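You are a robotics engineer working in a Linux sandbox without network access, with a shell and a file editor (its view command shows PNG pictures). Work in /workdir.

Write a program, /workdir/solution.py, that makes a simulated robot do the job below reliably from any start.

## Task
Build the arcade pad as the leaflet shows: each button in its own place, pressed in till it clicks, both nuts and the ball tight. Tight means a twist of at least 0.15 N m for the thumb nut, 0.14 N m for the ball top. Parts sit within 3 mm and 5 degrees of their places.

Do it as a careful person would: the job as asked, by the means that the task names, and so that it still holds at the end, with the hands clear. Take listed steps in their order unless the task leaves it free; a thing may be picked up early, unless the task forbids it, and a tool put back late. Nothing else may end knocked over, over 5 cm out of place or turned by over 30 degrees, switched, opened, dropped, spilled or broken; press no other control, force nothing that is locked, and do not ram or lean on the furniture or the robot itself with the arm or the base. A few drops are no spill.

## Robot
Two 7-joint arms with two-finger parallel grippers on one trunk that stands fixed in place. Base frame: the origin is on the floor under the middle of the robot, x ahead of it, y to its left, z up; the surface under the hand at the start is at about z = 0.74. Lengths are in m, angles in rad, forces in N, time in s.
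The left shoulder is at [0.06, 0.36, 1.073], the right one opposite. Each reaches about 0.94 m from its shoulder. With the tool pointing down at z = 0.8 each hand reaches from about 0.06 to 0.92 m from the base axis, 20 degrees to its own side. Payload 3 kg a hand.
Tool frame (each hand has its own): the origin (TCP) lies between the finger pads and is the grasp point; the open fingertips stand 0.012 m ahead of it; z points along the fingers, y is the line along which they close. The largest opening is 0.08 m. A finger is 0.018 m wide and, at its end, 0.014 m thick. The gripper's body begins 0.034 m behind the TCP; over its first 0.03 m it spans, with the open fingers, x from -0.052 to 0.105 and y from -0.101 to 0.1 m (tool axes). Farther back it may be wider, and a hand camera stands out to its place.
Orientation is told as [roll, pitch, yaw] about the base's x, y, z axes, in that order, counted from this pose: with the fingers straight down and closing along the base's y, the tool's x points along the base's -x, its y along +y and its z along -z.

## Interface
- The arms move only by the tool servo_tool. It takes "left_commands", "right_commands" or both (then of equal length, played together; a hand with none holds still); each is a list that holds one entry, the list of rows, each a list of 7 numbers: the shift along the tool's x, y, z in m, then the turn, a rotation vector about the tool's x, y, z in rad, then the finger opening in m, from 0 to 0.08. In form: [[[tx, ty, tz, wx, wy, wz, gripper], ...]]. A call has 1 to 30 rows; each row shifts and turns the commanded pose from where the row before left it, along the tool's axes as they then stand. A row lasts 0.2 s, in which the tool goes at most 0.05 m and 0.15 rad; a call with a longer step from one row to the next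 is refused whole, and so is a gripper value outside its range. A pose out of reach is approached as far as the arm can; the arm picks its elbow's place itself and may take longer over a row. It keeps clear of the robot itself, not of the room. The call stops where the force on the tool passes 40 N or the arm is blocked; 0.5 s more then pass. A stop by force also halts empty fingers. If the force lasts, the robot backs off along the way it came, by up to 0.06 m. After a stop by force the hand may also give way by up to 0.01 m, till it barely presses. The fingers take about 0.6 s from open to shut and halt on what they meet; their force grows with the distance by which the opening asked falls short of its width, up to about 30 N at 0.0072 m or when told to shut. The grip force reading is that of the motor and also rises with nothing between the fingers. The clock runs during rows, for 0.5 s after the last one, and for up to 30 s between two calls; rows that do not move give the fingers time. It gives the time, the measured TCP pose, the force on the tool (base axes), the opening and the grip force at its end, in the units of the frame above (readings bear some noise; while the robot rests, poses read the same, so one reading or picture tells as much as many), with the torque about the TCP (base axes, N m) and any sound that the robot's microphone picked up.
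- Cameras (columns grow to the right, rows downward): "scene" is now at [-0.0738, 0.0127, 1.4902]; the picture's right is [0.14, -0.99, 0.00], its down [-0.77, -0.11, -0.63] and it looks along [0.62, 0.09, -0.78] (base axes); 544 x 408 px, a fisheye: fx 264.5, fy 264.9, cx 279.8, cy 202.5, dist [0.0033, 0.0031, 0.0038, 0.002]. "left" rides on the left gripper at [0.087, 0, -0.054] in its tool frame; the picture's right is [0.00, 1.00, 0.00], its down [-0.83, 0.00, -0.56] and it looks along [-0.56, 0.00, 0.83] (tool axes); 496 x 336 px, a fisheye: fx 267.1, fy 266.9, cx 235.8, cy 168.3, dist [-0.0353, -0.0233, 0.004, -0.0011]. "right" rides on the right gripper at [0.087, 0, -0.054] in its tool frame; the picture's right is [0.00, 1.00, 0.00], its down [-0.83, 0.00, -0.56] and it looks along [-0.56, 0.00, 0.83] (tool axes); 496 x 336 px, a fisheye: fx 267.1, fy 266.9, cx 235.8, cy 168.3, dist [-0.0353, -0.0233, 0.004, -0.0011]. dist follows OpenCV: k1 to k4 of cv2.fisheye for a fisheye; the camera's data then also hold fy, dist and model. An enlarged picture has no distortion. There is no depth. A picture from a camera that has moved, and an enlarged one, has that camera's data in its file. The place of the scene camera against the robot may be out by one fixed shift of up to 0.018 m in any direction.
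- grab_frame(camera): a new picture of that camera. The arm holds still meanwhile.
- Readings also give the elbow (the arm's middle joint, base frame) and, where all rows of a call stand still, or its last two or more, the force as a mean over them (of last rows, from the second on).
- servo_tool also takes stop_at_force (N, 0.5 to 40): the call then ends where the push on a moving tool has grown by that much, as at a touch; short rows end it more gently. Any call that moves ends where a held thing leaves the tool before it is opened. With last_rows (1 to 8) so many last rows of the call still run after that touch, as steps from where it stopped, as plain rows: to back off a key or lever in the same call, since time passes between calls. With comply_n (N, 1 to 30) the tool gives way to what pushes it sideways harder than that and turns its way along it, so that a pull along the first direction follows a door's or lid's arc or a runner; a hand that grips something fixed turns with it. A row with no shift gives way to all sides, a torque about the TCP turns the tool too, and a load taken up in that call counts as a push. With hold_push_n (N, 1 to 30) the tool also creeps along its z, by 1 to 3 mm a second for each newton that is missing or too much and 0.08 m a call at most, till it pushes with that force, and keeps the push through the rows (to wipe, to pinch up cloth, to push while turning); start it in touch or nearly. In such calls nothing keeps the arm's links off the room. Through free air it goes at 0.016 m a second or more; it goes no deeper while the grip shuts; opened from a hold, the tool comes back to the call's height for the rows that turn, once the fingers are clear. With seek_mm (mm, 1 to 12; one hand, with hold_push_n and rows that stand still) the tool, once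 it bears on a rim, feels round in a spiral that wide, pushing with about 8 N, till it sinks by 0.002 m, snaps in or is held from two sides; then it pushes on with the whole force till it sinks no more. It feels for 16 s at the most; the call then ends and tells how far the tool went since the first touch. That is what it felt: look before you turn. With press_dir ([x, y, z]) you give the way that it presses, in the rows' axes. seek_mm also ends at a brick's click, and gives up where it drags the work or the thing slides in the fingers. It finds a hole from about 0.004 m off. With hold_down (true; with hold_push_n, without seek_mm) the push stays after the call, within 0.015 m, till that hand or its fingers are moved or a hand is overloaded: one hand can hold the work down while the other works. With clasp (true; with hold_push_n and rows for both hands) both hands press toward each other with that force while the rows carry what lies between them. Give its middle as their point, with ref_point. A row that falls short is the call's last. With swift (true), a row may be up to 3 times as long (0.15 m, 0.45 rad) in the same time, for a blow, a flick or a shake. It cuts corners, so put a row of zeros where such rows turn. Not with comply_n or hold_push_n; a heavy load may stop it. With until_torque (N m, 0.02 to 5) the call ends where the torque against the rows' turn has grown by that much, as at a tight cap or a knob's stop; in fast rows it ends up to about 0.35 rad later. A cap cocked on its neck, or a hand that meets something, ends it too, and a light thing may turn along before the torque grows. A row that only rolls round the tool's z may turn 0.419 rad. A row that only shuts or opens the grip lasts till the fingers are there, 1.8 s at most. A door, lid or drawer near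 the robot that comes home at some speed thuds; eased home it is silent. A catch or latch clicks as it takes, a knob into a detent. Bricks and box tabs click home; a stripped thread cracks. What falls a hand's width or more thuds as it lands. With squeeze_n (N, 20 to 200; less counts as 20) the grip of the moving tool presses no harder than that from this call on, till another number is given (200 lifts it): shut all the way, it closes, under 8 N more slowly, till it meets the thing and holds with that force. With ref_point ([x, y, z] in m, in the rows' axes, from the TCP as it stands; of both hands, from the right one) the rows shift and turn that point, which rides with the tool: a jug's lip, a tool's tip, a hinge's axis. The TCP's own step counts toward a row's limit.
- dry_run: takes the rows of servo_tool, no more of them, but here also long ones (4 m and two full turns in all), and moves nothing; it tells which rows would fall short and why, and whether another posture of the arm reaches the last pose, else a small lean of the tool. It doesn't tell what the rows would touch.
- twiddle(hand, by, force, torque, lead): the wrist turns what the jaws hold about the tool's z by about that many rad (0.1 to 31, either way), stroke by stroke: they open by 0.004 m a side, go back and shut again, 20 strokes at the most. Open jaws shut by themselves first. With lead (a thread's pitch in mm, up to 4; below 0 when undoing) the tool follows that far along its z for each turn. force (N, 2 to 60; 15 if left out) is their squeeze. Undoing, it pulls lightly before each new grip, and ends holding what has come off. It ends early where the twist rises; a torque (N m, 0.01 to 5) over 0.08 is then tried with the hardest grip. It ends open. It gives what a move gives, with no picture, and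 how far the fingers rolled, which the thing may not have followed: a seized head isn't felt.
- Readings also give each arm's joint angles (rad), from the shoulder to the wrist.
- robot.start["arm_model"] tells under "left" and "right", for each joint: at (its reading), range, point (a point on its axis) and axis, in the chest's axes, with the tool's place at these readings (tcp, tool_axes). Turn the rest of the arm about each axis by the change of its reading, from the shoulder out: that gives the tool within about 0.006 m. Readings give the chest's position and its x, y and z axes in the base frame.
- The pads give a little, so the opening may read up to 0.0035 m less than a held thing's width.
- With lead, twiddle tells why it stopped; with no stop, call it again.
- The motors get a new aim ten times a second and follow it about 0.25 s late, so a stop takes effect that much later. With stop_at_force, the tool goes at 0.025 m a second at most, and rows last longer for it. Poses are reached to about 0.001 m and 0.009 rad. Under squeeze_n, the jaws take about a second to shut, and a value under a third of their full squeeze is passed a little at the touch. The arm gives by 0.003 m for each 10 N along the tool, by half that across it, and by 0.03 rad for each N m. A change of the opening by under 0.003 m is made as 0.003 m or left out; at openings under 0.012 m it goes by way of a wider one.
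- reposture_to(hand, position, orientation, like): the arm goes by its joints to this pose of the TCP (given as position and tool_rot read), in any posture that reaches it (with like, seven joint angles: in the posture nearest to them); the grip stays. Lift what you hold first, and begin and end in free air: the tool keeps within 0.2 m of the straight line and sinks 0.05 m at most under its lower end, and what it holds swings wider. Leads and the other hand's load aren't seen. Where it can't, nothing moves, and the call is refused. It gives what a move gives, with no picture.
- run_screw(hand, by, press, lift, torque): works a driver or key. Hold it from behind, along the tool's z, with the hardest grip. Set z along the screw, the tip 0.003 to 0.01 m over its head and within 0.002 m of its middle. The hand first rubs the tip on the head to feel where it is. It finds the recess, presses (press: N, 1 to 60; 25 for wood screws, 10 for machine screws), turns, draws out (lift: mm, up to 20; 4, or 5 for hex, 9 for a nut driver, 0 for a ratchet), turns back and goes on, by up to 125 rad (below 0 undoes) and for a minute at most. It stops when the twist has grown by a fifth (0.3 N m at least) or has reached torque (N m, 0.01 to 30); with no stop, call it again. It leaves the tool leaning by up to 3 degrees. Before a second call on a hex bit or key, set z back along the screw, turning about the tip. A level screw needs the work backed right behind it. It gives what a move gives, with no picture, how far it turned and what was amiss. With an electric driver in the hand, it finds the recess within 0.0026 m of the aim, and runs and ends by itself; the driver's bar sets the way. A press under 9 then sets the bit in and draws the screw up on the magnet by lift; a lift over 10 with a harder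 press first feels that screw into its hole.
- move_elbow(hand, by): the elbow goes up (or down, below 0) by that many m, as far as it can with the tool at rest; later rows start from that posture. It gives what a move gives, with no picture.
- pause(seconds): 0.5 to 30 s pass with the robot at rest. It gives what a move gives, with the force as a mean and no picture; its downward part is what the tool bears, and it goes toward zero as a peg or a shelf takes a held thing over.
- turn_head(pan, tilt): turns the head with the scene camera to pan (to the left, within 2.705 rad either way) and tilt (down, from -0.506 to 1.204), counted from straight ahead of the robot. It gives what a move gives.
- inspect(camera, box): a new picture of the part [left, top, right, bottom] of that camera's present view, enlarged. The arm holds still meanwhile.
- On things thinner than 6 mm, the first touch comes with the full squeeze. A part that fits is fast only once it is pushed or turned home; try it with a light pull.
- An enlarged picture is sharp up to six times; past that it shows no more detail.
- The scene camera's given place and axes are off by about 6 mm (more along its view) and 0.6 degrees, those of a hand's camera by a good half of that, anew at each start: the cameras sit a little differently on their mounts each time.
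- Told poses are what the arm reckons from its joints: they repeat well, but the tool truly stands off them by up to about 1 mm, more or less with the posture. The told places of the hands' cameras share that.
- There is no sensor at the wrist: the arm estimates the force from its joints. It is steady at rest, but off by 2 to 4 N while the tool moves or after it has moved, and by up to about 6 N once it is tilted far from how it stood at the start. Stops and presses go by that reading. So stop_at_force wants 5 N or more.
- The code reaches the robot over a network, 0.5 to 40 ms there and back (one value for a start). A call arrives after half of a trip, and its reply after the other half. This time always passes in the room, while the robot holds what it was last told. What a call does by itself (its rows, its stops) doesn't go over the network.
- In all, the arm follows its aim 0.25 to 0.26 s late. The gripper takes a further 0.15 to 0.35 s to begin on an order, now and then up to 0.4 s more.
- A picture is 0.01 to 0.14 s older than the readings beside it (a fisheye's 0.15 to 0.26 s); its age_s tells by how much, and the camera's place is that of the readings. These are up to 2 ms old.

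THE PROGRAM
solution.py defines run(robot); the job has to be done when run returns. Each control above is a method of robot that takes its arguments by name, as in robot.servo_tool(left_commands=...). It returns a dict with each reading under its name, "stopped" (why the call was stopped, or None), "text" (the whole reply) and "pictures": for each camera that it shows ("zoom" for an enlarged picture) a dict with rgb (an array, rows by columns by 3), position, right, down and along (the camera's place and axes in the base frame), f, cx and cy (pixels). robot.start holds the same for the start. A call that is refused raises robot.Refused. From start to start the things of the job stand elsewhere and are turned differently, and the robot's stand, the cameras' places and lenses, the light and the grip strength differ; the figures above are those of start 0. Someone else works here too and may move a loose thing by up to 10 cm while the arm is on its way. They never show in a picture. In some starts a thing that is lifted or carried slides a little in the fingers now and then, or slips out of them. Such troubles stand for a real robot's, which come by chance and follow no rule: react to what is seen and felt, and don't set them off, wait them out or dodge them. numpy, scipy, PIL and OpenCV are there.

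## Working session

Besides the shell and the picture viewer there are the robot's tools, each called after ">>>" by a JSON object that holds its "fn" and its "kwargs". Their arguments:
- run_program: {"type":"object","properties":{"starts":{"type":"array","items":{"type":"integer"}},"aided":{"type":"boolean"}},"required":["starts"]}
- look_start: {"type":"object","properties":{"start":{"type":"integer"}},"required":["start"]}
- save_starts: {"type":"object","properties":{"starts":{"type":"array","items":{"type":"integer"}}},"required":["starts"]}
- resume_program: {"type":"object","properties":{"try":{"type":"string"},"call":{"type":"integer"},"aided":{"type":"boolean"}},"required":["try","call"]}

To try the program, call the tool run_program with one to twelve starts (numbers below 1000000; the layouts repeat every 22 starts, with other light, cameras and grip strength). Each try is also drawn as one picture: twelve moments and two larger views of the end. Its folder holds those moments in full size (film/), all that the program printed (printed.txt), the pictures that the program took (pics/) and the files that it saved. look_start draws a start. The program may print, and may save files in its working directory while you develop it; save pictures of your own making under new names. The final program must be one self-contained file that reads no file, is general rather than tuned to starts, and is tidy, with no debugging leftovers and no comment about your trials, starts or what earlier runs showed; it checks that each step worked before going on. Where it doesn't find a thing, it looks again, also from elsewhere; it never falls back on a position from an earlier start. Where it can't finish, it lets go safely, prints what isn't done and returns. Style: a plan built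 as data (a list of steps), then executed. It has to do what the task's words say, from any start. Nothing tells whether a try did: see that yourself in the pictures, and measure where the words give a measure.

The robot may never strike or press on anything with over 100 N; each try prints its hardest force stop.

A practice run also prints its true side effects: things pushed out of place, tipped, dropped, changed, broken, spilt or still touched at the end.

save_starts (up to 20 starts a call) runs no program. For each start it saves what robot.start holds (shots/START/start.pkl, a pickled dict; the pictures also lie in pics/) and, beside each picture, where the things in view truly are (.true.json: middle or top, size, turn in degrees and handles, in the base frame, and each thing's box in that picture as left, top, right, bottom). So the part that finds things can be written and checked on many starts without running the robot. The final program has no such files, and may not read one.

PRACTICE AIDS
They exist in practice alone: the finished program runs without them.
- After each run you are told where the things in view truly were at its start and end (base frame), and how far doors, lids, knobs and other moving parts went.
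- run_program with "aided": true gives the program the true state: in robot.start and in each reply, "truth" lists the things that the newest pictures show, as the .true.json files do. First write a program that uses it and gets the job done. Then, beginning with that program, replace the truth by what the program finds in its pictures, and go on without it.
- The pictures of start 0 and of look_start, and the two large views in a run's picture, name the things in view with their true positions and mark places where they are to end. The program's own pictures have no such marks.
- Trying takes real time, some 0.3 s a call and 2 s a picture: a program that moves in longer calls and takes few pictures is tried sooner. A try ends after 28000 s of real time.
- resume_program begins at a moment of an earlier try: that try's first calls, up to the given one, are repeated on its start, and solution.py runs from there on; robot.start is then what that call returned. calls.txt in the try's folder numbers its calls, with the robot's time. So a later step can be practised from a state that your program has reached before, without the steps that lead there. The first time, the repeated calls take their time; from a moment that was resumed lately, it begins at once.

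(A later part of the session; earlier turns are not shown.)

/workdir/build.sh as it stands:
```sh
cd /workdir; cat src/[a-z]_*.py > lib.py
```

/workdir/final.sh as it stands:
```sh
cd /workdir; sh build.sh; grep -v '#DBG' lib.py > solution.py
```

```bash
cd /workdir
sh final.sh && sed -n 520,1000p solution.py
```

```text
# to the row of small buttons and its y to the lever.

CASE_HEIGHT = 51.5 * MM
CASE_SEEN = 0.42    # the share of its edges that a picture has to show
LEVER_AT = (0, 95)
STUDS = ((47, 95), (-47, 95))
SMALL_HOLES = ((68, -45), (68, -85), (68, -125))
LARGE_HOLES = ((-34, -5), (8, -5), (-22, -45), (20, -45), (-22, -85), (20, -85), (-28, -125), (14, -125))

CASE_FACE = Drawing(
    rectangle(0, 0, 0, 90.75, 156.1, spacing=4, sign=-1), rectangle(0, 0, 0, 89.2, 154.08, spacing=4, sign=1),
    rectangle(0, 0, 0, 95, 160, spacing=4), rectangle(*LEVER_AT, 0, 26.75, 26.75, spacing=3),
    *(circle(*at, 0, 11.85, 2.5) for at in SMALL_HOLES), *(circle(*at, 0, 14.93, 2.5) for at in LARGE_HOLES))
CASE_STUDS = [Turned([(0, 0), (3, 0), (3, 13), (2, 14), (0, 14)], at=at) for at in STUDS]
CASE = Shape(CASE_FACE)
CASE_BOX = Block((-95, -160, -52), (95, 160, 0))
CASE_BODY = Shape(CASE_BOX, *CASE_STUDS)
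TABLE = Shape(Block((-900, -900, -200), (900, 900, -CASE_HEIGHT / MM)), Block((330, -900, -60), (900, 900, 70)))

LEAFLET_LEAN = np.radians(60)
LEAFLET = Shape(
    Drawing(rectangle(150, 0, 0, 150, 211, spacing=8), rectangle(44.3, -151, 0, 27, 46, spacing=3),
            *(line((x, -202, 0), (x, 202, 0), 8) for x in (94.5, 183)),
            *(line((6, y, 0), (271, y, 0), 8) for y in (-101, 0, 101))),
    Block((-3, -213, -150), (302, 213, 0)))

RACK = Shape(Block((-50, -20, 0), (50, 20, 4)), *(Block((x - 5, -20, 0), (x + 5, 20, 14)) for x in (-28, 28)))
STAND_TOP = Drawing(rectangle(0, 0, 6, 85, 29))
STAND = Shape(STAND_TOP, Block((-85, -29, 0), (85, 29, 5.5)),
              Turned([(0, 0), (12, 0), (12, 19), (6, 19), (6, 30), (0, 30)]),
              *(Turned([(0, 0), (3, 0), (3, 28), (0, 28)], at=(x, 0)) for x in (-60, 60)))


@dataclass(eq=False)
class Kind:
    """What the parts of one shape have in common; lengths in mm."""
    shape: Shape
    outline: np.ndarray     # a flat edge to seek it by
    painted: np.ndarray     # points that show its colour
    radius: float
    height: float
    width: float            # between the pads that hold it
    waist: float            # the height at which they hold it
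    bite: float             # how far the fingertips reach past the waist
    stations: tuple         # the heights over its seat at which it is lined up on the way down
    entered: float          # the height under which it is in
    release: float          # the height down to which it is guided
    threaded: bool = False
    rest: float = 0.0       # its height over the table as it is laid out
    period: float = 0.0     # the turn after which it looks the same; 0 for a round part
    lying: float = 0.0      # its tilt when it lies on its side; 0 if it does not come to lie so
    most_tilt: float = 0.5  # the greatest tilt at which it is sought
    hub: float = 0.0        # the height at which it is held when it is upside down, if not by the waist

    @property
    def least_bite(self):
        """A bite with which it can still be taken off a flat surface, or out of a hole."""
        return min(1.8, self.waist - 0.7)

    @property
    def frame_size(self):
        """The half width (m) of a picture that shows it whole."""
        return (max(self.radius, self.height / 2) + 12) * MM

    def middle(self, frame):
        return carry(frame, UP * self.height * MM / 2)

    def tipped(self, spot, slant, toward=None):
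        """Its pose when it is tipped by that angle (toward the spot's x, or a heading) with its middle over a level spot."""
        toward = heading(spot) if toward is None else toward
        frame = pose(rotation=turn(*turn(z=toward)[:, 1] * slant) @ spot[:3, :3])
        section = carry(frame, self.shape.edges(frame[:3, :3].T @ turn(z=toward)[:, 1] * 10)[:, :3])
        lowest = section[:, 2].min() if self.lying else -self.radius * MM * abs(np.sin(slant)) / 2
        return nudged(frame, spot[:3, 3] - self.middle(frame) * (1, 1, 0) - UP * lowest * (slant != 0))


def button_kind(body, flange, cap, top):
    dome = [(cap * r, 28 + (top - 28) * z) for r, z in ((1, 0), (0.93, 0.37), (0.7, 0.71), (0.4, 0.92), (0, 1))]
    profile = [(0, 0), (body - 0.8, 0), (body, 0.8), (body, 20), (flange, 20), (flange, 22.4), (flange - 0.5, 23.5),
               (flange - 1.6, 24), (cap, 24), *dome]
    return Kind(Shape(Turned(profile, creases=(1, 4, 8, 9))), circle(0, 0, 22, flange), circle(0, 0, 27, 0.7 * cap),
                radius=flange, height=top, width=2 * flange, waist=22, bite=7,
                stations=(33, 24), entered=16, release=13, lying=np.arctan2(20, flange - body), most_tilt=np.pi, hub=7)


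def tube(bore, *outside, creases):
    return Shape(Turned([(bore, 0), *outside, (bore, outside[-1][1]), (bore, 0)], creases))


LARGE_BUTTON = button_kind(14.45, 16.6, 12.07, 31)
SMALL_BUTTON = button_kind(11.45, 13.7, 9.12, 30.5)
LEVER_TOP = np.vstack([rectangle(0, 0, 20.2, 26, 26), circle(0, 0, 20.2, 8.62, 1)])
SHAFT = Turned([(0, 20), (4.43, 20), (4.43, 58.1), (3.7, 58.8), (2.76, 58.8), (2.76, 68.1), (1.8, 69.1), (0, 69.1)])
LEVER = Kind(Shape(Drawing(LEVER_TOP), Block((-25.7, -25.7, 0), (25.7, 25.7, 19.9)), SHAFT), LEVER_TOP, circle(0, 0, 20.2, 18),
             radius=37, height=69, width=8.9, waist=45, bite=9, stations=(33, 24), entered=3, release=-1.5, period=np.pi / 2)
PLATE_TOP = np.vstack([rectangle(0, 0, 5, 61.9, 27.6), circle(0, 0, 5, 7.8, 1), *(circle(x, 0, 5, 3.7, 1) for x in (-47, 47))])
PLATE = Kind(Shape(Drawing(PLATE_TOP), Block((-61.6, -27.3, 0), (61.6, 27.3, 4.7))), PLATE_TOP, circle(0, 0, 5, 18),
             radius=68, height=5, width=56, waist=2.5, bite=5, stations=(60, 18), entered=11, release=7.5, rest=14, period=np.pi)
NUT = Kind(tube(3.26, (6, 0), (6, 5), (10.46, 5), (10.46, 15), (9.46, 16), creases=(1, 3, 5, 6)),
           np.vstack([circle(0, 0, 15, 10.46), circle(0, 0, 15, 3.26)]), circle(0, 0, 12, 9.3),
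           radius=10.5, height=16, width=20.9, waist=10.5, bite=4.5, stations=(22, 13), entered=8.3, release=4,
           threaded=True, lying=np.pi / 2, most_tilt=np.pi, hub=7)
SLEEVE = Kind(tube(4.85, (5.95, 0), (6.75, 0.8), (6.75, 37.2), (5.95, 38), creases=(5,)),
              circle(0, 0, 37, 6.4), circle(0, 0, 34, 5.5),
              radius=6.75, height=38, width=13.5, waist=27, bite=9, stations=(62, 53), entered=3, release=-1.5,
              lying=np.pi / 2, most_tilt=1.7)
WASHER = Kind(tube(7.38, (19, 0), (19, 3), creases=(3,)), circle(0, 0, 2, 19), circle(0, 0, 3, 14),
              radius=19, height=3, width=38, waist=1.5, bite=4.5, stations=(56, 37), entered=25, release=5.5, rest=20)
BALL = Kind(Shape(Ball(17.4, 15.7)), circle(0, 0, 15.7, 18), circle(0, 0, 15.7, 9),
            radius=17.4, height=33, width=34.8, waist=15.7, bite=9, stations=(22, 13), entered=7.9, release=2,
            threaded=True, lying=np.pi / 2, most_tilt=0)


def sight_case(view, case, built_on=lambda case: ()):
    """The case's pose as a camera sees it whose own place is only roughly known."""
    steps = [(*shift, 0, 0, yaw) for shift in plane_steps(15 * MM, 1.5 * MM) for yaw in span(0.024, 0.008)]
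    starts = [nudged(case, unit(case[:3, 3] - view.eye) * depth) for depth in span(20 * MM, 4 * MM)]
    guesses = [search([view], CASE, start, steps, 1.5 * MM, built_on(start)).frame for start in starts]
    slack = (0.01, 0.01, 0.01, 0.02, 0.02, 0.03)
    fits = [fit([view], CASE, guess, slack, (3, 2, 1.2, 0.8), built_on(guess)) for guess in guesses]
    return max(fits, key=lambda found: found.support)


# ---------------------------------------------------------------- one arm with its gripper and camera

FINGERS_DOWN = np.diag([-1.0, 1.0, -1.0])
FINGERTIP = 12 * MM
FINGER_HALF_WIDTH = 9 * MM
WIDE_OPEN = 0.08
PALM = Block((-21, -101, -100), (21, 101, -34))
HOUSING = np.vstack([PALM.skin(9 * MM), Block((21, -17, -85), (110, 17, -48)).skin(9 * MM),
                     Block((-52, -35, -85), (-21, 35, -45)).skin(9 * MM),
                     *(circle(0, 0, z, radius, 15)[:, :3] for z, radius in ((-105, 46), (-130, 90), (-170, 90), (-240, 60)))])
SPARE_REACH = 8 * MM        # kept in hand on the way, where the ends allow it
FOREARM_RADIUS = 56 * MM
FOREARM_BULGE = 75 * MM     # how far it stands out at the wrist, toward the other arm


def tool_pose(position, yaw=0.0, lean=0.0):
    """Fingers down; lean raises the camera, which at yaw 0 is on the robot's side of the fingers."""
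    return pose(position, turn(z=yaw) @ turn(y=lean) @ FINGERS_DOWN)


def finger_blocks(opening):
    half = opening / MM / 2
    blocks = []
    for wide, inner, outer, back, front in ((9, 0, 14, -6, 12), (10.5, 5, 20, -16, -5), (11, 10, 27, -45, -16)):
        blocks.append(Block((-wide, half + inner, back), (wide, half + outer, front)))
        blocks.append(Block((-wide, -half - outer, back), (wide, -half - inner, front)))
    return blocks


@lru_cache
def finger_skin(opening):
    return np.vstack([block.skin(5 * MM) for block in finger_blocks(opening)])


def gaps(points, obstacles, radius=0.0):
    """The least distance of balls round the points from each obstacle; exact for those that are near."""
    middle = points.mean(0)
    extent = norm(points - middle).max() + radius + 0.05
    local = [(shape, inverse(frame)) for shape, frame in obstacles]
    return np.array([shape.distance(carry(back, points)).min() - radius for shape, back in local
                     if shape.distance(carry(back, middle[None]))[0] < extent] + [0.05])


class Hand:
    def __init__(self, robot, name):
        self.robot, self.name = robot, name
        self.opening = WIDE_OPEN
        self.sounds = []
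        self.load = None    # the part in the fingers
        self.hold = None    # its pose in the tool frame
        self.snags = []     # the poses at which it has failed to take a part
        model = robot.start["arm_model"][name]
        joints, ahead = np.array(model["point"]), np.array(model["tool_axes"][2])
        self.handed = -np.sign(ahead @ model["axis"][-1])   # whether the last joint counts as yaw does
        self.mid_twist = self.handed * np.mean(model["range"][-1])
        self.note(robot.start)
        self.shoulder = joints[0] + robot.start["chest position"]
        self.side = np.sign(self.shoulder[1])
        self.limbs = norm(joints[3] - joints[1]), norm(joints[4] - joints[3])
        self.arm_length = sum(self.limbs)
        self.straight_elbow = model["at"][3] - np.arccos(unit(joints[3] - joints[1]) @ unit(joints[4] - joints[3]))
        self.kink = np.arccos(abs(unit(joints[4] - joints[3]) @ model["axis"][4]))
        self.first_angles = self.angles
        self.wrist_back = (model["tcp"] - joints[4]) @ ahead
        self.wrist_aside = norm(np.cross(model["tcp"] - joints[4], ahead))
        self.picture = robot.start["pictures"][name]
        self.mount = inverse(self.tool) @ told_frame(self.picture)
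        self.camera_error = np.eye(4)
        self.home = tool_pose(self.shoulder + (0.39, 0.17 * self.side, -0.02))

    def note(self, reply):
        rotation = Rotation.from_euler("xyz", reply[self.name + "_tool_rot"]).as_matrix()
        self.tool = pose(reply[self.name + "_position"], rotation @ FINGERS_DOWN)
        self.width = reply[self.name + "_gripper_width"]
        self.angles = list(reply[self.name + "_joint angles"])
        self.twist = self.handed * self.angles[-1]
        self.elbow = np.array(reply[self.name + "_elbow"])
        self.stopped = reply["stopped"] or ""
        self.sounds.append(str(reply.get("heard", "")))

    def call(self, control, **arguments):
        try:
            self.note(getattr(self.robot, control)(**arguments))
        except self.robot.Refused as refusal:
            raise Trouble(f"{control} was refused: {refusal}") from None

    def bearing(self, point):
        return np.arctan2(*(point - self.shoulder)[1::-1])

    def wrist(self, tool):
        """The middle of the wrist when the arm stretches out to this tool pose."""
        ahead = tool[:3, 2]
        flange = tool[:3, 3] - ahead * self.wrist_back
        inward = self.shoulder - flange
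        return flange + unit(inward - ahead * (inward @ ahead)) * self.wrist_aside

    def spare_reach(self, tool):
        return self.arm_length - norm(self.wrist(tool) - self.shoulder)

    def forearm_line(self, tool):
        """The level direction of the forearm and the angle by which it slopes down, with the elbow up."""
        (upper, fore), reach = self.limbs, self.wrist(tool) - self.shoulder
        corner = np.arccos(min(1, (reach @ reach + fore ** 2 - upper ** 2) / (2 * norm(reach) * fore)))
        return unit(reach * (1, 1, 0)), self.kink + corner - np.arcsin(unit(reach)[2])

    def wrist_bend(self, tool):
        """The angle by which the fingers point down from the line of the forearm."""
        outward, slope = self.forearm_line(tool)
        return np.arctan2(-tool[2, 2], tool[:3, 2] @ outward) - slope

    def forearm(self, tool):
        """The middles of the balls that stand for the wrist and for the forearm's bulge beside it."""
        outward, slope = self.forearm_line(tool)
        ahead, left = tool[:3, 2], np.cross(UP, outward)
        hinge = unit(np.cross(outward * np.cos(slope) - UP * np.sin(slope), ahead))
        hinge *= np.copysign(1, hinge @ left)
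        wrist = tool[:3, 3] - ahead * self.wrist_back + np.cross(hinge, ahead) * self.wrist_aside
        return wrist - np.outer((0, 0.5, 1), hinge * self.side * FOREARM_BULGE)

    def may_reach(self, point):
        return norm(point - self.shoulder) < self.arm_length + self.wrist_back + 0.05

    def drawn_in(self, tool, spare=SPARE_REACH):
        """The pose, brought back toward the shoulder if it leaves less reach to spare than this."""
        return nudged(tool, unit((self.shoulder - tool[:3, 3]) * (1, 1, 0)) * max(0, spare - self.spare_reach(tool)))

    def yaw(self, tool):
        """The tool's yaw, unwrapped into the range of the wrist."""
        middle = self.bearing(tool[:3, 3]) + self.mid_twist
        return middle + wrap(np.arctan2(-tool[0, 1], tool[1, 1]) - middle)

    def room(self, tool, opening, obstacles):
        """The gaps that the hand and the forearm leave to the obstacles."""
        skin = carry(tool, np.vstack([finger_skin(round(opening, 3)), HOUSING]))
        return np.r_[gaps(skin, obstacles), gaps(self.forearm(tool), obstacles, FOREARM_RADIUS)]

    def path(self, start, target, stride):
        """Poses along a straight line, turning the way that the wrist can and drawn in where reach ends."""
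        yaws = [self.yaw(start), self.yaw(target)]
        if abs(yaws[1] - yaws[0]) > 6:
            yaws[1] = yaws[0] + wrap(yaws[1] - yaws[0])
        first, last = (turn(z=-yaw) @ end[:3, :3] for yaw, end in zip(yaws, (start, target)))
        spin = Rotation.from_matrix(last @ first.T).as_rotvec()
        shift = target[:3, 3] - start[:3, 3]
        count = int(max(norm(shift) / stride, (abs(yaws[1] - yaws[0]) + norm(spin)) / 0.14)) + 1
        poses, spare = [], min(SPARE_REACH, self.spare_reach(start), self.spare_reach(target))
        for part in np.arange(1, count) / count:
            way = pose(start[:3, 3] + shift * part, turn(z=np.interp(part, (0, 1), yaws)) @ turn(*spin * part) @ first)
            poses.append(self.drawn_in(way, spare))
        return poses + [target]

    def rows(self, targets, stride):
        rows, now = [], self.tool
        for target in targets:
            for way in self.path(now, target, stride):
                step = inverse(now) @ way
                rows.append([*step[:3, 3], *Rotation.from_matrix(step[:3, :3]).as_rotvec(), self.opening])
                now = way
            rows += self.still(1)
        return rows

    def still(self, count):
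        return [[0, 0, 0, 0, 0, 0, self.opening]] * count

    def play(self, rows, **options):
        """Runs rows of servo_tool; tells whether they ran to their end."""
        for first in range(0, len(rows), 30):
            chunk = np.array(rows[first:first + 30], float).tolist()
            self.call("servo_tool", **{self.name + "_commands": [chunk]}, **options)
            if self.stopped:
                return False
        return True

    def move(self, *targets, stride=0.035):
        if not self.play(self.rows(targets, stride) + self.still(2)):
            raise Trouble(f"the {self.name} hand {self.stopped}")
        miss = difference(targets[-1], self.tool)
        if norm(miss[:3]) > 8 * MM or norm(miss[3:]) > 0.08:
            raise Trouble(f"the {self.name} hand fell short")

    def feel(self, *targets, stride=MM, force=5.0):
        """Moves slowly till something is touched; tells whether the way was free."""
        free = self.play(self.rows(targets, stride) + self.still(2), stop_at_force=force)
        if not free:
            self.play(self.still(2))
        return free

    def grip(self, opening):
        self.opening = min(opening, WIDE_OPEN)
        self.play(self.still(6))

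    def raise_elbow(self):
        """Brings the elbow back over the line from the shoulder to the wrist, if it has strayed."""
        sideways = unit(np.cross(UP, self.wrist(self.tool) - self.shoulder))
        if abs((self.elbow - self.shoulder) @ sideways) > 0.07:
            self.call("move_elbow", hand=self.name, by=0.3)

    def roll(self, angle, step=0.4, **options):
        count = int(abs(angle) / step) + 1
        return self.play([[0, 0, 0, 0, 0, angle / count, self.opening]] * count + self.still(2), **options)

    def unwind(self):
        """Takes the wrist's last joint away from its ends."""
        excess = self.twist - np.clip(self.twist, self.mid_twist - 1.6, self.mid_twist + 1.6)
        self.roll(excess)
        self.raise_elbow()

    def back_off(self, height):
        """Goes straight up as far as it can, and untwists the arm for what comes next."""
        self.play(self.rows([self.drawn_in(raised(self.tool, height))], 0.012) + self.still(2))
        if abs(self.angles[4]) > 2 or abs(self.angles[2]) > 1.3 or self.angles[3] < self.straight_elbow:
            place = self.drawn_in(tool_pose(self.tool[:3, 3] + UP * 0.15))[:3, 3]
            self.call("reposture_to", hand=self.name, position=place.tolist(),
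                      orientation=[0, 0, float(self.bearing(place))], like=self.first_angles)
        if abs(self.twist - self.mid_twist) > 2.6:
            self.unwind()

    @property
    def camera(self):
        """The camera's true frame in the tool frame."""
        return self.mount @ self.camera_error

    def aimed_at(self, point, distance, yaw=0.0, lean=0.0):
        """A tool pose in reach from which the camera looks at a point, as nearly as asked."""
        bearing = self.bearing(point)
        for part in np.linspace(0, 1, 21):
            tool = tool_pose((0, 0, 0), yaw + (bearing - yaw) * part, lean - (lean + 0.45) * part)
            tool = nudged(tool, point - carry(tool @ self.camera, UP * distance))
            if self.spare_reach(tool) > 15 * MM:
                break
        return tool

    def look(self, point, half_width):
        """A picture of the square of that half width (m) round a point."""
        lens = Lens(self.picture, self.tool @ self.camera)
        half = lens.focal[0] * np.arctan2(half_width, norm(point - lens.eye))
        half = np.clip(half, 42, lens.size[1] / 2)
        centre = np.clip(lens.project(np.asarray(point)), half, lens.size - half)
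        box = [int(value) for value in (*(centre - half), *(centre + half))]
        picture = self.robot.inspect(camera=self.name, box=box)["pictures"]["zoom"]
        told = told_frame(picture)
        self.tool = told @ inverse(self.mount)
        return View(picture, told @ self.camera_error, [(Shape(PALM, *finger_blocks(self.width)), self.tool)])

    def sight_round(self, case):
        """Looks at the case from five sides; gives each view's told frame with the fit of the case in it."""
        sights, mounts = [], []
        self.camera_error = np.eye(4)
        for yaw, lean in ((0, 0), (0, 0.55), (0, -0.3), (0.9, 0.15), (-1.7, 0.1)):
            middle = carry(case, (-0.02, 0.02 * self.side, 0))
            self.move(self.aimed_at(middle, 0.265, yaw * self.side, lean))
            read = self.tool
            view = self.look(middle, 0.17)
            mounts.append(inverse(read) @ view.frame)
            found = sight_case(view, case)
            if found.support > CASE_SEEN:
                sights.append((view.frame, found))
                case = found.frame
        if len(sights) < 4:
            raise Trouble("the case is not where it was seen")
        self.mount = nudged(self.mount, np.mean([difference(mount, self.mount) for mount in mounts], axis=0))
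        return sights


def calibrate(sights, case):
    """Finds how each hand's camera sits on its mount from that hand's sights of the case; gives the case's pose."""
    corners = np.array([(x, y, 0) for x, y in product((-0.06, 0.06), (-0.08, 0.08))])

    def misfit(values):
        placed = nudged(case, values[:6])
        misses = [placed[:2, 2] / 0.002]
        for own, errors in zip(sights.values(), values[6:].reshape(-1, 9)):
            camera_error, arm_error = nudged(np.eye(4), errors[:6]), errors[6:]
            misses += [errors[:6] / 0.006, arm_error / (MM, MM, 0.2 * MM)]
            for told, found in own:
                seen = carry(told @ camera_error @ inverse(told) @ found.frame, corners) + arm_error
                misses.append(np.ravel(seen - carry(placed, corners)) / (0.15 * MM + 3 * MM * (1 - found.support)))
        return np.concatenate(misses)

    values = least_squares(misfit, np.zeros(6 + 9 * len(sights)), x_scale=MM, loss="soft_l1").x
    for hand, errors in zip(sights, values[6:].reshape(-1, 9)):
        hand.camera_error = nudged(np.eye(4), errors[:6])
    case = nudged(case, values[:6])
    return upright(*case[:3, 3], heading(case))


# ---------------------------------------------------------------- what stands where

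RECOGNISED = 0.45
SURE = 0.6
LEVEL = 0.08    # the tilt under which a part counts as upright
COLOURS = {"red": (2, 12), "orange": (24, 9), "yellow": (48, 9), "brass": (42, 14), "green": (128, 30), "blue": (220, 25)}


def has_colour(name, hue, saturation, brightness):
    if name in COLOURS:
        return (saturation > 0.24) & (abs(wrap(hue - COLOURS[name][0], 360)) < COLOURS[name][1])
    return (saturation < 0.2) & {"white": brightness > 0.9, "grey": brightness > 0.3, "black": brightness < 0.65}[name]


@dataclass(eq=False)
class Part:
    name: str
    kind: Kind
    colour: str
    frame: np.ndarray = None    # where it lies loose; None while it is not known
    seat: np.ndarray = None     # where it sits once built in, in the case's frame
    last_seen: np.ndarray = None

    @property
    def mirrors(self):
        """Whether it is of bare metal, which takes on the colour of what is near."""
        return self.kind is PLATE

    @property
    def toppled(self):
        """Whether it lies so that it has to be stood up."""
        return tilt(self.frame) > LEVEL and not self.kind.rest

    def lose(self, frame):
        self.frame, self.last_seen = None, frame[:3, 3]


def likeness(views, kind, colour, frame, screens):
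    """From 0 to 1: how well the views that show this place agree with such a part (of any colour, if None)."""
    scores, coloured = [], False
    for view in views:
        rows = view.edges(kind.shape, frame, screens)
        painted = carry(frame, kind.painted[:, :3])
        painted = painted[view.sees(painted, screens)]
        if len(rows) > 20 and (colour is None or len(painted) > len(kind.painted) / 2):
            blur = max(0.7, 0.2 * MM / view.pixel_size(frame[:3, 3]))
            sharp = fit([view], kind.shape, frame, (0.3 * MM,) * 3 + (0,) * 3, (1,), screens).support
            scores.append((view.agreement(rows, frame[None], blur)[0] + sharp) / 2)
            coloured = coloured or colour is None or has_colour(colour, *view.colour(painted))
    return (np.mean(scores) + np.max(scores)) / 2 if coloured else 0.0


def settle(views, kind, frame, screens, within=4 * MM):
    """The exact pose of a part that stands about here."""
    nearest = max(views, key=lambda view: len(view.edges(kind.shape, frame, screens)) / norm(view.eye - frame[:3, 3]))
    frame = search([nearest], kind.shape, frame, plane_steps(within, MM), MM, screens).frame
    slack = (3 * MM, 3 * MM, 0.3 * MM, 0, 0, 0.1 if kind.period or (tilt(frame) > LEVEL and kind is not BALL) else 0)
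    return fit(views, kind.shape, frame, slack, (2, 1.2, 0.7), screens).frame


def shows_colour(views, part, middle, screens):
    """Whether the part's colour is round this point in two views, or in the only one that shows the place."""
    if part.mirrors:
        return True
    points = middle + part.kind.painted[::3, :3] * (0.8, 0.8, 0)
    shown = [(view, points[view.sees(points, screens)]) for view in views]
    shaded = "grey" if part.colour == "white" else part.colour
    verdicts = [has_colour(shaded, *view.colour(seen)) for view, seen in shown if len(seen) > len(points) / 2]
    return sum(verdicts) >= min(2, len(verdicts)) > 0


def any_pose(views, kind, spot, steps, screens):
```

```bash
cd /workdir && sed -n 1000,1330p solution.py
```

```text
def any_pose(views, kind, spot, steps, screens):
    """The pose of a part that rests, turned in any way, on one of the places that these steps from a spot lead to."""
    axes = [axis for axis in directions(0.12 if kind.period else 0.22) if axis[2] >= np.cos(kind.most_tilt)]
    starts = [kind.tipped(spot, np.arccos(axis[2]), np.arctan2(axis[1], axis[0])) for axis in axes]
    guesses = [search(views, kind.shape, start, steps, 2 * MM, detail=70) for start in starts]
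    guesses.sort(key=lambda guess: -guess.support)
    slack = (3 * MM, 3 * MM, 1.5 * MM) + (0.15 if kind.most_tilt else 0,) * 3
    frames = [fit(views, kind.shape, guess.frame, slack, (3, 2, 2, 1.2, 0.7), screens).frame for guess in guesses[:20]]

    def merit(frame):
        sunk = kind.tipped(spot, tilt(frame))[2, 3] + steps[:, 2].min() - frame[2, 3] > 2.2 * MM
        return likeness(views, kind, None, frame, screens) - sunk

    frame = max(frames, key=merit)
    if kind is BALL:
        return ball_by_hole(views, carry(frame, UP * BALL.waist * MM), spot[2, 3], screens)
    standing = settle(views, kind, upright(*frame[:2, 3], spot[2, 3], heading(frame)), screens)
    if tilt(frame) < 0.25 and merit(standing) > merit(frame) - 0.05:
        return standing
    return frame if kind.period else pose(frame[:3, 3], axis_turn(frame[:3, 2]))


def ball_by_hole(views, centre, surface, screens):
    """The ball's pose with its hole at the dark spot that the views show, or else on the side that they do not show."""
    spots = [(np.inf, None)]
    for view in views:
        ways = directions(0.06)
        ways = ways[(ways @ unit(view.eye - centre) > 0.3) & view.sees(centre + ways * BALL.radius * MM, screens)]
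        if len(ways):
            red = sample(view.image, view.project(centre + ways * BALL.waist * MM))[:, 0]
            near, around = (np.average(np.tile(red, (len(ways), 1)), 1, ways @ ways.T > np.cos(angle)) for angle in (0.12, 0.45))
            spots.append(((near / around).min(), ways[(near / around).argmin()]))
    darkness, hole = min(spots, key=lambda spot: spot[0])
    if darkness > 0.84:
        on_its_flat = centre[2] - surface < (BALL.waist + 0.5) * MM
        unseen = unit(sum(unit(centre - view.eye) for view in views) * (1, 1, 0))
        hole = -UP if on_its_flat else unit(unseen - 0.7 * UP)
    return pose(centre + hole * BALL.waist * MM, axis_turn(-hole))


@dataclass
class Bench:
    parts: list
    case: np.ndarray = None
    furniture: dict = field(default_factory=dict)
    area: tuple = None              # the corners of the part of the table on which the kit was laid out
    first_case: np.ndarray = None   # where the case stood then

    @property
    def table(self):
        return self.case[2, 3] - CASE_HEIGHT

    @property
    def fixtures(self):
        return [(CASE_BODY, self.case), *self.furniture.items()]

    def loose(self, but=None):
        return [part for part in self.parts if part.frame is not None and part is not but]

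    def built_on(self, case, but=None):
        return [(part.kind.shape, case @ part.seat) for part in self.parts if part.seat is not None and part is not but]

    def built(self, but=None):
        return self.built_on(self.case, but)

    def screens(self, but=None):
        """All that stands on the table, as (shape, pose) pairs."""
        return self.fixtures + self.built(but) + [(part.kind.shape, part.frame) for part in self.loose(but)]

    def obstacles(self, but=None):
        return [] if self.case is None else [(TABLE, self.case), *self.screens(but)]

    def beside_case(self, point):
        """How far the point is from the case, as seen from above."""
        return CASE_BOX.distance(carry(inverse(self.case), point) * (1, 1, 0))

    def surface(self, point):
        """The height of the case's top, if the point is over that, or else the table's."""
        return self.table + CASE_HEIGHT * (self.beside_case(point) < MM)

    def inset(self, point):
        """How far the point is inside the area on which the kit was laid out."""
        return min(*(point[:2] - self.area[0]), *(self.area[1] - point[:2]))

    def missing(self):
        return [part for part in self.parts if part.frame is None and part.seat is None]

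    def place_case(self, frame):
        """Notes where the case stands now; its height is known better from before."""
        self.case = upright(*frame[:2, 3], (frame if self.case is None else self.case)[2, 3], heading(frame))

    def note_layout(self, views):
        places = [self.case[:2, 3], *(part.frame[:2, 3] for part in self.loose())]
        self.area, self.first_case = (np.min(places, axis=0), np.max(places, axis=0)), self.case
        for part in self.loose():
            self.note_support(views, part)

    def note_leaflet(self, view):
        guess = self.case @ pose((0.24, 0, 4 * MM - CASE_HEIGHT), turn(y=-LEAFLET_LEAN))
        steps = [(x, y, 0, 0, 0, yaw) for x, y, yaw in product(span(0.08, 0.005), span(0.22, 0.005), span(0.3, 0.03))]
        guess = search([view], LEAFLET, guess, steps, 0.005).frame
        self.furniture[LEAFLET] = fit([view], LEAFLET, guess, (0.01, 0.01, MM, 0, 0, 0.05), (6, 4, 2)).frame

    def note_support(self, views, part):
        """Notes the washer's stand or the plate's rack, if the part rests on that."""
        foot = raised(part.frame, -part.kind.rest * MM)
        if tilt(foot) > LEVEL or abs(foot[2, 3] - self.table) > 3 * MM:
            return
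        if part.kind is WASHER:
            views = [view for view in views if view.sees(part.frame[None, :3, 3])[0]]
            guesses = [upright(*foot[:2, 3], self.table, yaw) for yaw in np.arange(0, np.pi, 0.03)]
            self.furniture[STAND] = max(guesses, key=lambda guess: sum(
                view.agreement(STAND_TOP.rows, guess[None], 1.5)[0] for view in views))
        if part.kind is PLATE and norm((self.furniture.get(RACK, np.eye(4)) - foot)[:3, 3]) > 25 * MM:
            self.furniture[RACK] = foot

    def hints(self, views, kind, colours, levels, least):
        """Vacant places for upright parts of this kind with their feet at these heights, the likeliest first."""
        yaws = np.arange(0, kind.period, 0.05) if kind.period else [0.0]
        hints, places = [], []
        for view, level in product(views, levels):
            plan = Plan(view, (*self.case[:2, 3], level + kind.outline[0, 2]), 0.72, 1.5 * MM, self.fixtures)
            for score, frame in plan.scan(kind.outline, yaws, 30):
                seen = view.colour(carry(frame, kind.painted[:, :3]))
                if (score > least and any(has_colour(colour, *seen) for colour in colours) and self.is_vacant(kind, frame)
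                        and level + kind.outline[0, 2] < self.surface(frame[:3, 3]) + 45 * MM):
                    hints.append((score, frame))
        for _, frame in sorted(hints, key=lambda hint: -hint[0]):
            if all(norm(frame[:2, 3] - other[:2, 3]) > 5 * MM for other in places):
                places.append(frame)
        return places

    def patches(self, view, part):
        """Places at which the view shows about as much of the part's colour as the part has, and nothing else is known."""
        kind, grain = part.kind, 1.5 * MM
        grid = np.dstack(np.meshgrid(*(at + span(0.5, grain) for at in view.eye[:2]), 0.0))
        grid[..., 2] = self.surface(grid) + MM
        pixels = view.project(grid)
        coloured = has_colour(part.colour, *np.moveaxis(view.tints(pixels), -1, 0)) & view.shows(pixels)
        coloured[coloured] = view.sees(grid[coloured], self.screens())
        count, labels = cv2.connectedComponents(cv2.erode(coloured.astype(np.uint8), np.ones((3, 3), np.uint8)))
        section = 2 * kind.radius * max(kind.height, kind.radius) * MM ** 2
        sizes = np.bincount(labels.ravel(), minlength=count) * grain ** 2 / section
        feet = [grid[labels == label].mean(0) for label in np.flatnonzero((0.15 < sizes) & (sizes < 3))]
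        holes = carry(self.case, [(x * MM, y * MM, 0) for x, y in (LEVER_AT, *SMALL_HOLES, *LARGE_HOLES)])
        return [foot + (view.eye - foot) / (view.eye - foot)[2] * min(kind.radius, kind.height / 2) * MM
                for foot in feet if norm(holes - foot).min() > 15 * MM]

    def traces(self, views, part):
        """Spots near which the views show something like this part, upright or not."""
        kind, screens, traces = part.kind, self.screens(), []
        levels = [self.table, self.table + (kind.radius * MM - kind.outline[0, 2] if kind.lying else kind.rest * MM)]
        if part.last_seen is not None and self.beside_case(part.last_seen) < 60 * MM:
            levels += [level + CASE_HEIGHT for level in levels]
        frames = [raised(frame, kind.outline[0, 2] - MM) for frame in self.hints(views, kind, [part.colour], levels, 0.15)]
        if part.colour in COLOURS:
            frames = [pose(place) for view in views for place in self.patches(view, part)] + frames
        if kind.rest and part.last_seen is not None:
            frames.insert(1, upright(*part.last_seen[:2], self.surface(part.last_seen) + kind.rest * MM))
        for frame in frames:
            if (all(norm(frame[:2, 3] - trace[:2, 3]) > 18 * MM for trace in traces)
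                    and shows_colour(views, part, frame[:3, 3], screens)):
                traces.append(upright(*frame[:2, 3], self.surface(frame[:3, 3]), heading(frame)))
        return traces

    def place_near(self, views, part, spot):
        """Gives the part its pose if these close views show it near the spot."""
        kind, screens = part.kind, self.screens(part)
        lifts = np.arange(0, max(6, kind.rest) + 2, 3) if spot[2, 3] < self.table + MM else np.arange(-18, 19, 3)
        steps = np.array(list(product(span(26, 2), span(26, 2), lifts))) * MM
        middles = spot[:3, 3] + steps + UP * min(kind.height / 2, kind.radius) * MM
        likely = [room > 3 * MM and shows_colour(views, part, middle, [(CASE_BOX, self.case)])
                  for middle, room in zip(middles, self.room_at(middles))]
        if not any(likely):
            return
        frame = any_pose(views, kind, spot, steps[likely], screens)
        rating = likeness(views, kind, None if part.mirrors else part.colour, frame, screens)
        if rating > SURE:
            part.frame = upright(*frame[:2, 3], max(frame[2, 3], self.table), heading(frame)) if tilt(frame) < LEVEL else frame
            self.note_support(views, part)

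    def confirm(self, views):
        """Takes those parts for lost that are not where these views should show them."""
        for part in self.loose():
            kind, screens = part.kind, self.screens(part)
            showing = [view for view in views if norm(view.eye - part.frame[:3, 3]) < 0.4
                       and view.sees(carry(part.frame, kind.outline[:, :3]), screens).all()]
            if showing and likeness(showing, kind, None, settle(showing, kind, part.frame, screens), screens) < RECOGNISED:
                part.lose(part.frame)

    def identify(self, views):
        """Gives a place to each missing part that the views show as it is laid out."""
        missing = self.missing()
        spots, offers = [], {}
        for kind in dict.fromkeys(part.kind for part in missing):
            wanted = [part for part in missing if part.kind is kind]
            colours = {part.colour for part in wanted}
            for frame in self.hints(views, kind, colours, [self.table + kind.rest * MM], 0.25)[:8 + 2 * len(wanted)]:
                near = [view for view in views if view.sees(raised(frame, kind.outline[0, 2])[None, :3, 3], self.fixtures)[0]]
                if not near:
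                    continue
                frame = settle(near, kind, frame, self.fixtures)
                rating = {colour: likeness(near, kind, colour, frame, self.fixtures) for colour in colours}
                if max(rating.values()) < RECOGNISED:
                    continue
                spot = next((i for i, other in enumerate(spots) if norm(other - frame[:2, 3]) < 25 * MM), len(spots))
                spots[spot:spot + 1] = spots[spot:spot + 1] or [frame[:2, 3]]
                for part in wanted:
                    if rating[part.colour] > offers.get((part, spot), (RECOGNISED,))[0]:
                        offers[part, spot] = rating[part.colour], frame
        scores = [[offers.get((part, spot), (0,))[0] for spot in range(len(spots))] for part in missing]
        for row, spot in zip(*linear_sum_assignment(np.reshape(scores, (len(missing), len(spots))), maximize=True)):
            missing[row].frame = offers.get((missing[row], spot), (0, None))[1]
        if 0 < len(self.missing()) < len(missing):
            self.identify(views)

    def room_at(self, points):
        """The distance of each point from the nearest part."""
        placed = self.built() + [(part.kind.shape, part.frame) for part in self.loose()]
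        return np.min([np.ones(len(points)), *(shape.distance(carry(inverse(frame), points)) for shape, frame in placed)], axis=0)

    def is_vacant(self, kind, frame):
        return self.room_at(carry(frame, np.outer(np.linspace(-10, kind.height + 10, 6), UP * MM))).min() > 5 * MM


# ---------------------------------------------------------------- choosing hands, grasps and ways

HOVER = 60 * MM
LEANS = (0, -0.1, 0.1, -0.2, 0.2, 0.3, -0.3, -0.45, 0.45, 0.6)
FINE_LEANS = sorted(np.arange(-8, 18) * 0.05, key=abs)
ALL_LEANS = span(np.pi, 0.1)
SLIGHT_ROLLS = (-0.09, 0.09, np.pi - 0.09, np.pi + 0.09)
RELAY_EFFORT = 1.0
LYING_EFFORT = 8.0
CRAMPED_EFFORT = 4.5
HARD_EFFORT = 9.0
CASE_SHIFTS = (20 * MM, 30 * MM, 38 * MM)
MOST_CASE_SHIFT = 42 * MM
PUSH_GAP = 7 * MM


@dataclass
class Grasp:
    hold: np.ndarray    # the part's pose in the tool frame
    opening: float
    effort: float


@dataclass
class Transfer:
    """One way to take a part from one pose to another."""
    effort: float
    hand: Hand = None
    part: Part = None
    grasp: Grasp = None
    source: np.ndarray = None
    turn: np.ndarray = None     # of the part at its goal
    spot: np.ndarray = None     # the goal, if that is a place on the table


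def easiest(transfers):
    return min([Transfer(np.inf), *transfers], key=lambda transfer: transfer.effort)


def strain(hand, tool, opening, obstacles, rise):
    """How awkward a pose is to come down to from `rise` above; infinite where it is impossible."""
    inward = tool[:3, 2] @ unit((hand.shoulder - tool[:3, 3]) * (1, 1, 0))
    if abs(tool[2, 1]) > 0.1 or tool[2, 2] > -np.cos(1.12) or inward > 0.58:
        return np.inf
    spare = min(hand.spare_reach(tool), hand.spare_reach(raised(tool, rise)))
    swing = hand.yaw(tool) - hand.bearing(tool[:3, 3])
    bend = min(hand.wrist_bend(tool), hand.wrist_bend(raised(tool, rise)))
    if spare < 2 * MM or abs(swing - hand.mid_twist) > 2.5 or bend < -0.4:
        return np.inf
    room = hand.room(tool, opening, obstacles)
    if room.min() < 0.5 * MM:
        return np.inf
    stretch = np.exp(-spare / (20 * MM)) + 4 * np.exp(-spare / (4 * MM)) + 8 * max(0, -bend)
    snags = sum(max(0, 1 - norm(difference(snag, tool) * (20, 20, 20, 1, 1, 1)) / 0.7) for snag in hand.snags)
    return 3 * np.exp(-room / (4 * MM)).sum() + stretch + 0.08 * abs(swing) + 5 * snags


def opening_for(kind, play=2.5):
    return (kind.width + 2 * play) * MM


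def best_turn(hand, kind, grasp, frame, obstacles, seated=False):
    """The effort and the turn with which the hand best meets a part in this pose."""
    low, rise, opening = (kind.release * MM, kind.stations[0] * MM, opening_for(kind)) if seated else (0, HOVER, grasp.opening)
    yaws = np.arange(0, 6.28, kind.period or np.pi / 12)
    if not kind.period:
        yaws = np.r_[yaws, SLIGHT_ROLLS] if tilt(frame) > LEVEL else yaws + hand.bearing(frame[:3, 3]) - heading(frame)
    spins = [upright(0, 0, 0, yaw) for yaw in yaws]
    options = [(strain(hand, raised(frame @ spin @ inverse(grasp.hold), low), opening, obstacles, rise), spin) for spin in spins]
    return min(options, key=lambda option: option[0])


def grasp_of(kind, bite, play, effort, lean=0.0, yaw=0.0, height=0.0):
    tool = tool_pose(UP * (height or kind.waist) * MM, yaw, lean) @ pose((0, 0, bite * MM - FINGERTIP))
    return Grasp(inverse(tool), opening_for(kind, play), effort)


def grasps(kind, seated, cramped):
    """The ways to hold a part; cramped ones open less wide, grip nearer the tips and lean more."""
    leans = [lean for lean in (FINE_LEANS if cramped else LEANS) if not seated or -0.25 < lean < 0.35]
    styles = ((kind.bite, 3.5, 0.5), (3, 3.5, 1.5), (kind.least_bite, 3.5, 3)) if cramped else ((kind.bite, 7, 0),)
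    yaws = np.arange(6) * np.pi / 12 if kind is LEVER else [0.0]
    for (bite, play, effort), lean, yaw in product(styles, [0] if seated and kind.threaded else leans, yaws):
        yield grasp_of(kind, bite, play, effort + (4 if seated else 2) * abs(lean), lean, yaw)


def plan_transfer(hands, bench, part, start, goal, seated, cramped=False):
    kind, obstacles = part.kind, bench.obstacles(part)
    best = Transfer(np.inf)
    for grasp, hand in product(grasps(kind, seated, cramped), hands):
        if grasp.effort < best.effort:
            taking, first = best_turn(hand, kind, grasp, start, obstacles)
            if grasp.effort + taking < best.effort:
                putting, last = best_turn(hand, kind, grasp, goal, obstacles, seated)
                effort = grasp.effort + taking + putting
                best = easiest([best, Transfer(effort, hand, part, grasp, start @ first, last, None if seated else goal)])
    return best


def free_spots(bench, part, appeal, count):
    """Roomy places on the table, some way apart, ranked also by the appeal of their positions."""
    low, high = bench.area + np.outer((1, -1), (1, 1)) * max(0, part.kind.radius - 17) * MM
    points = np.array([(x, y, bench.table + 10 * MM) for x, y in product(*map(np.arange, low, high, (0.01, 0.01)))])
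    room = np.min([shape.distance(carry(inverse(frame), points)) for shape, frame in bench.screens(part)], axis=0)
    room -= part.kind.radius * MM
    merit = np.where(room > 15 * MM, np.minimum(room, 50 * MM) + [appeal(point) for point in points], -np.inf)
```

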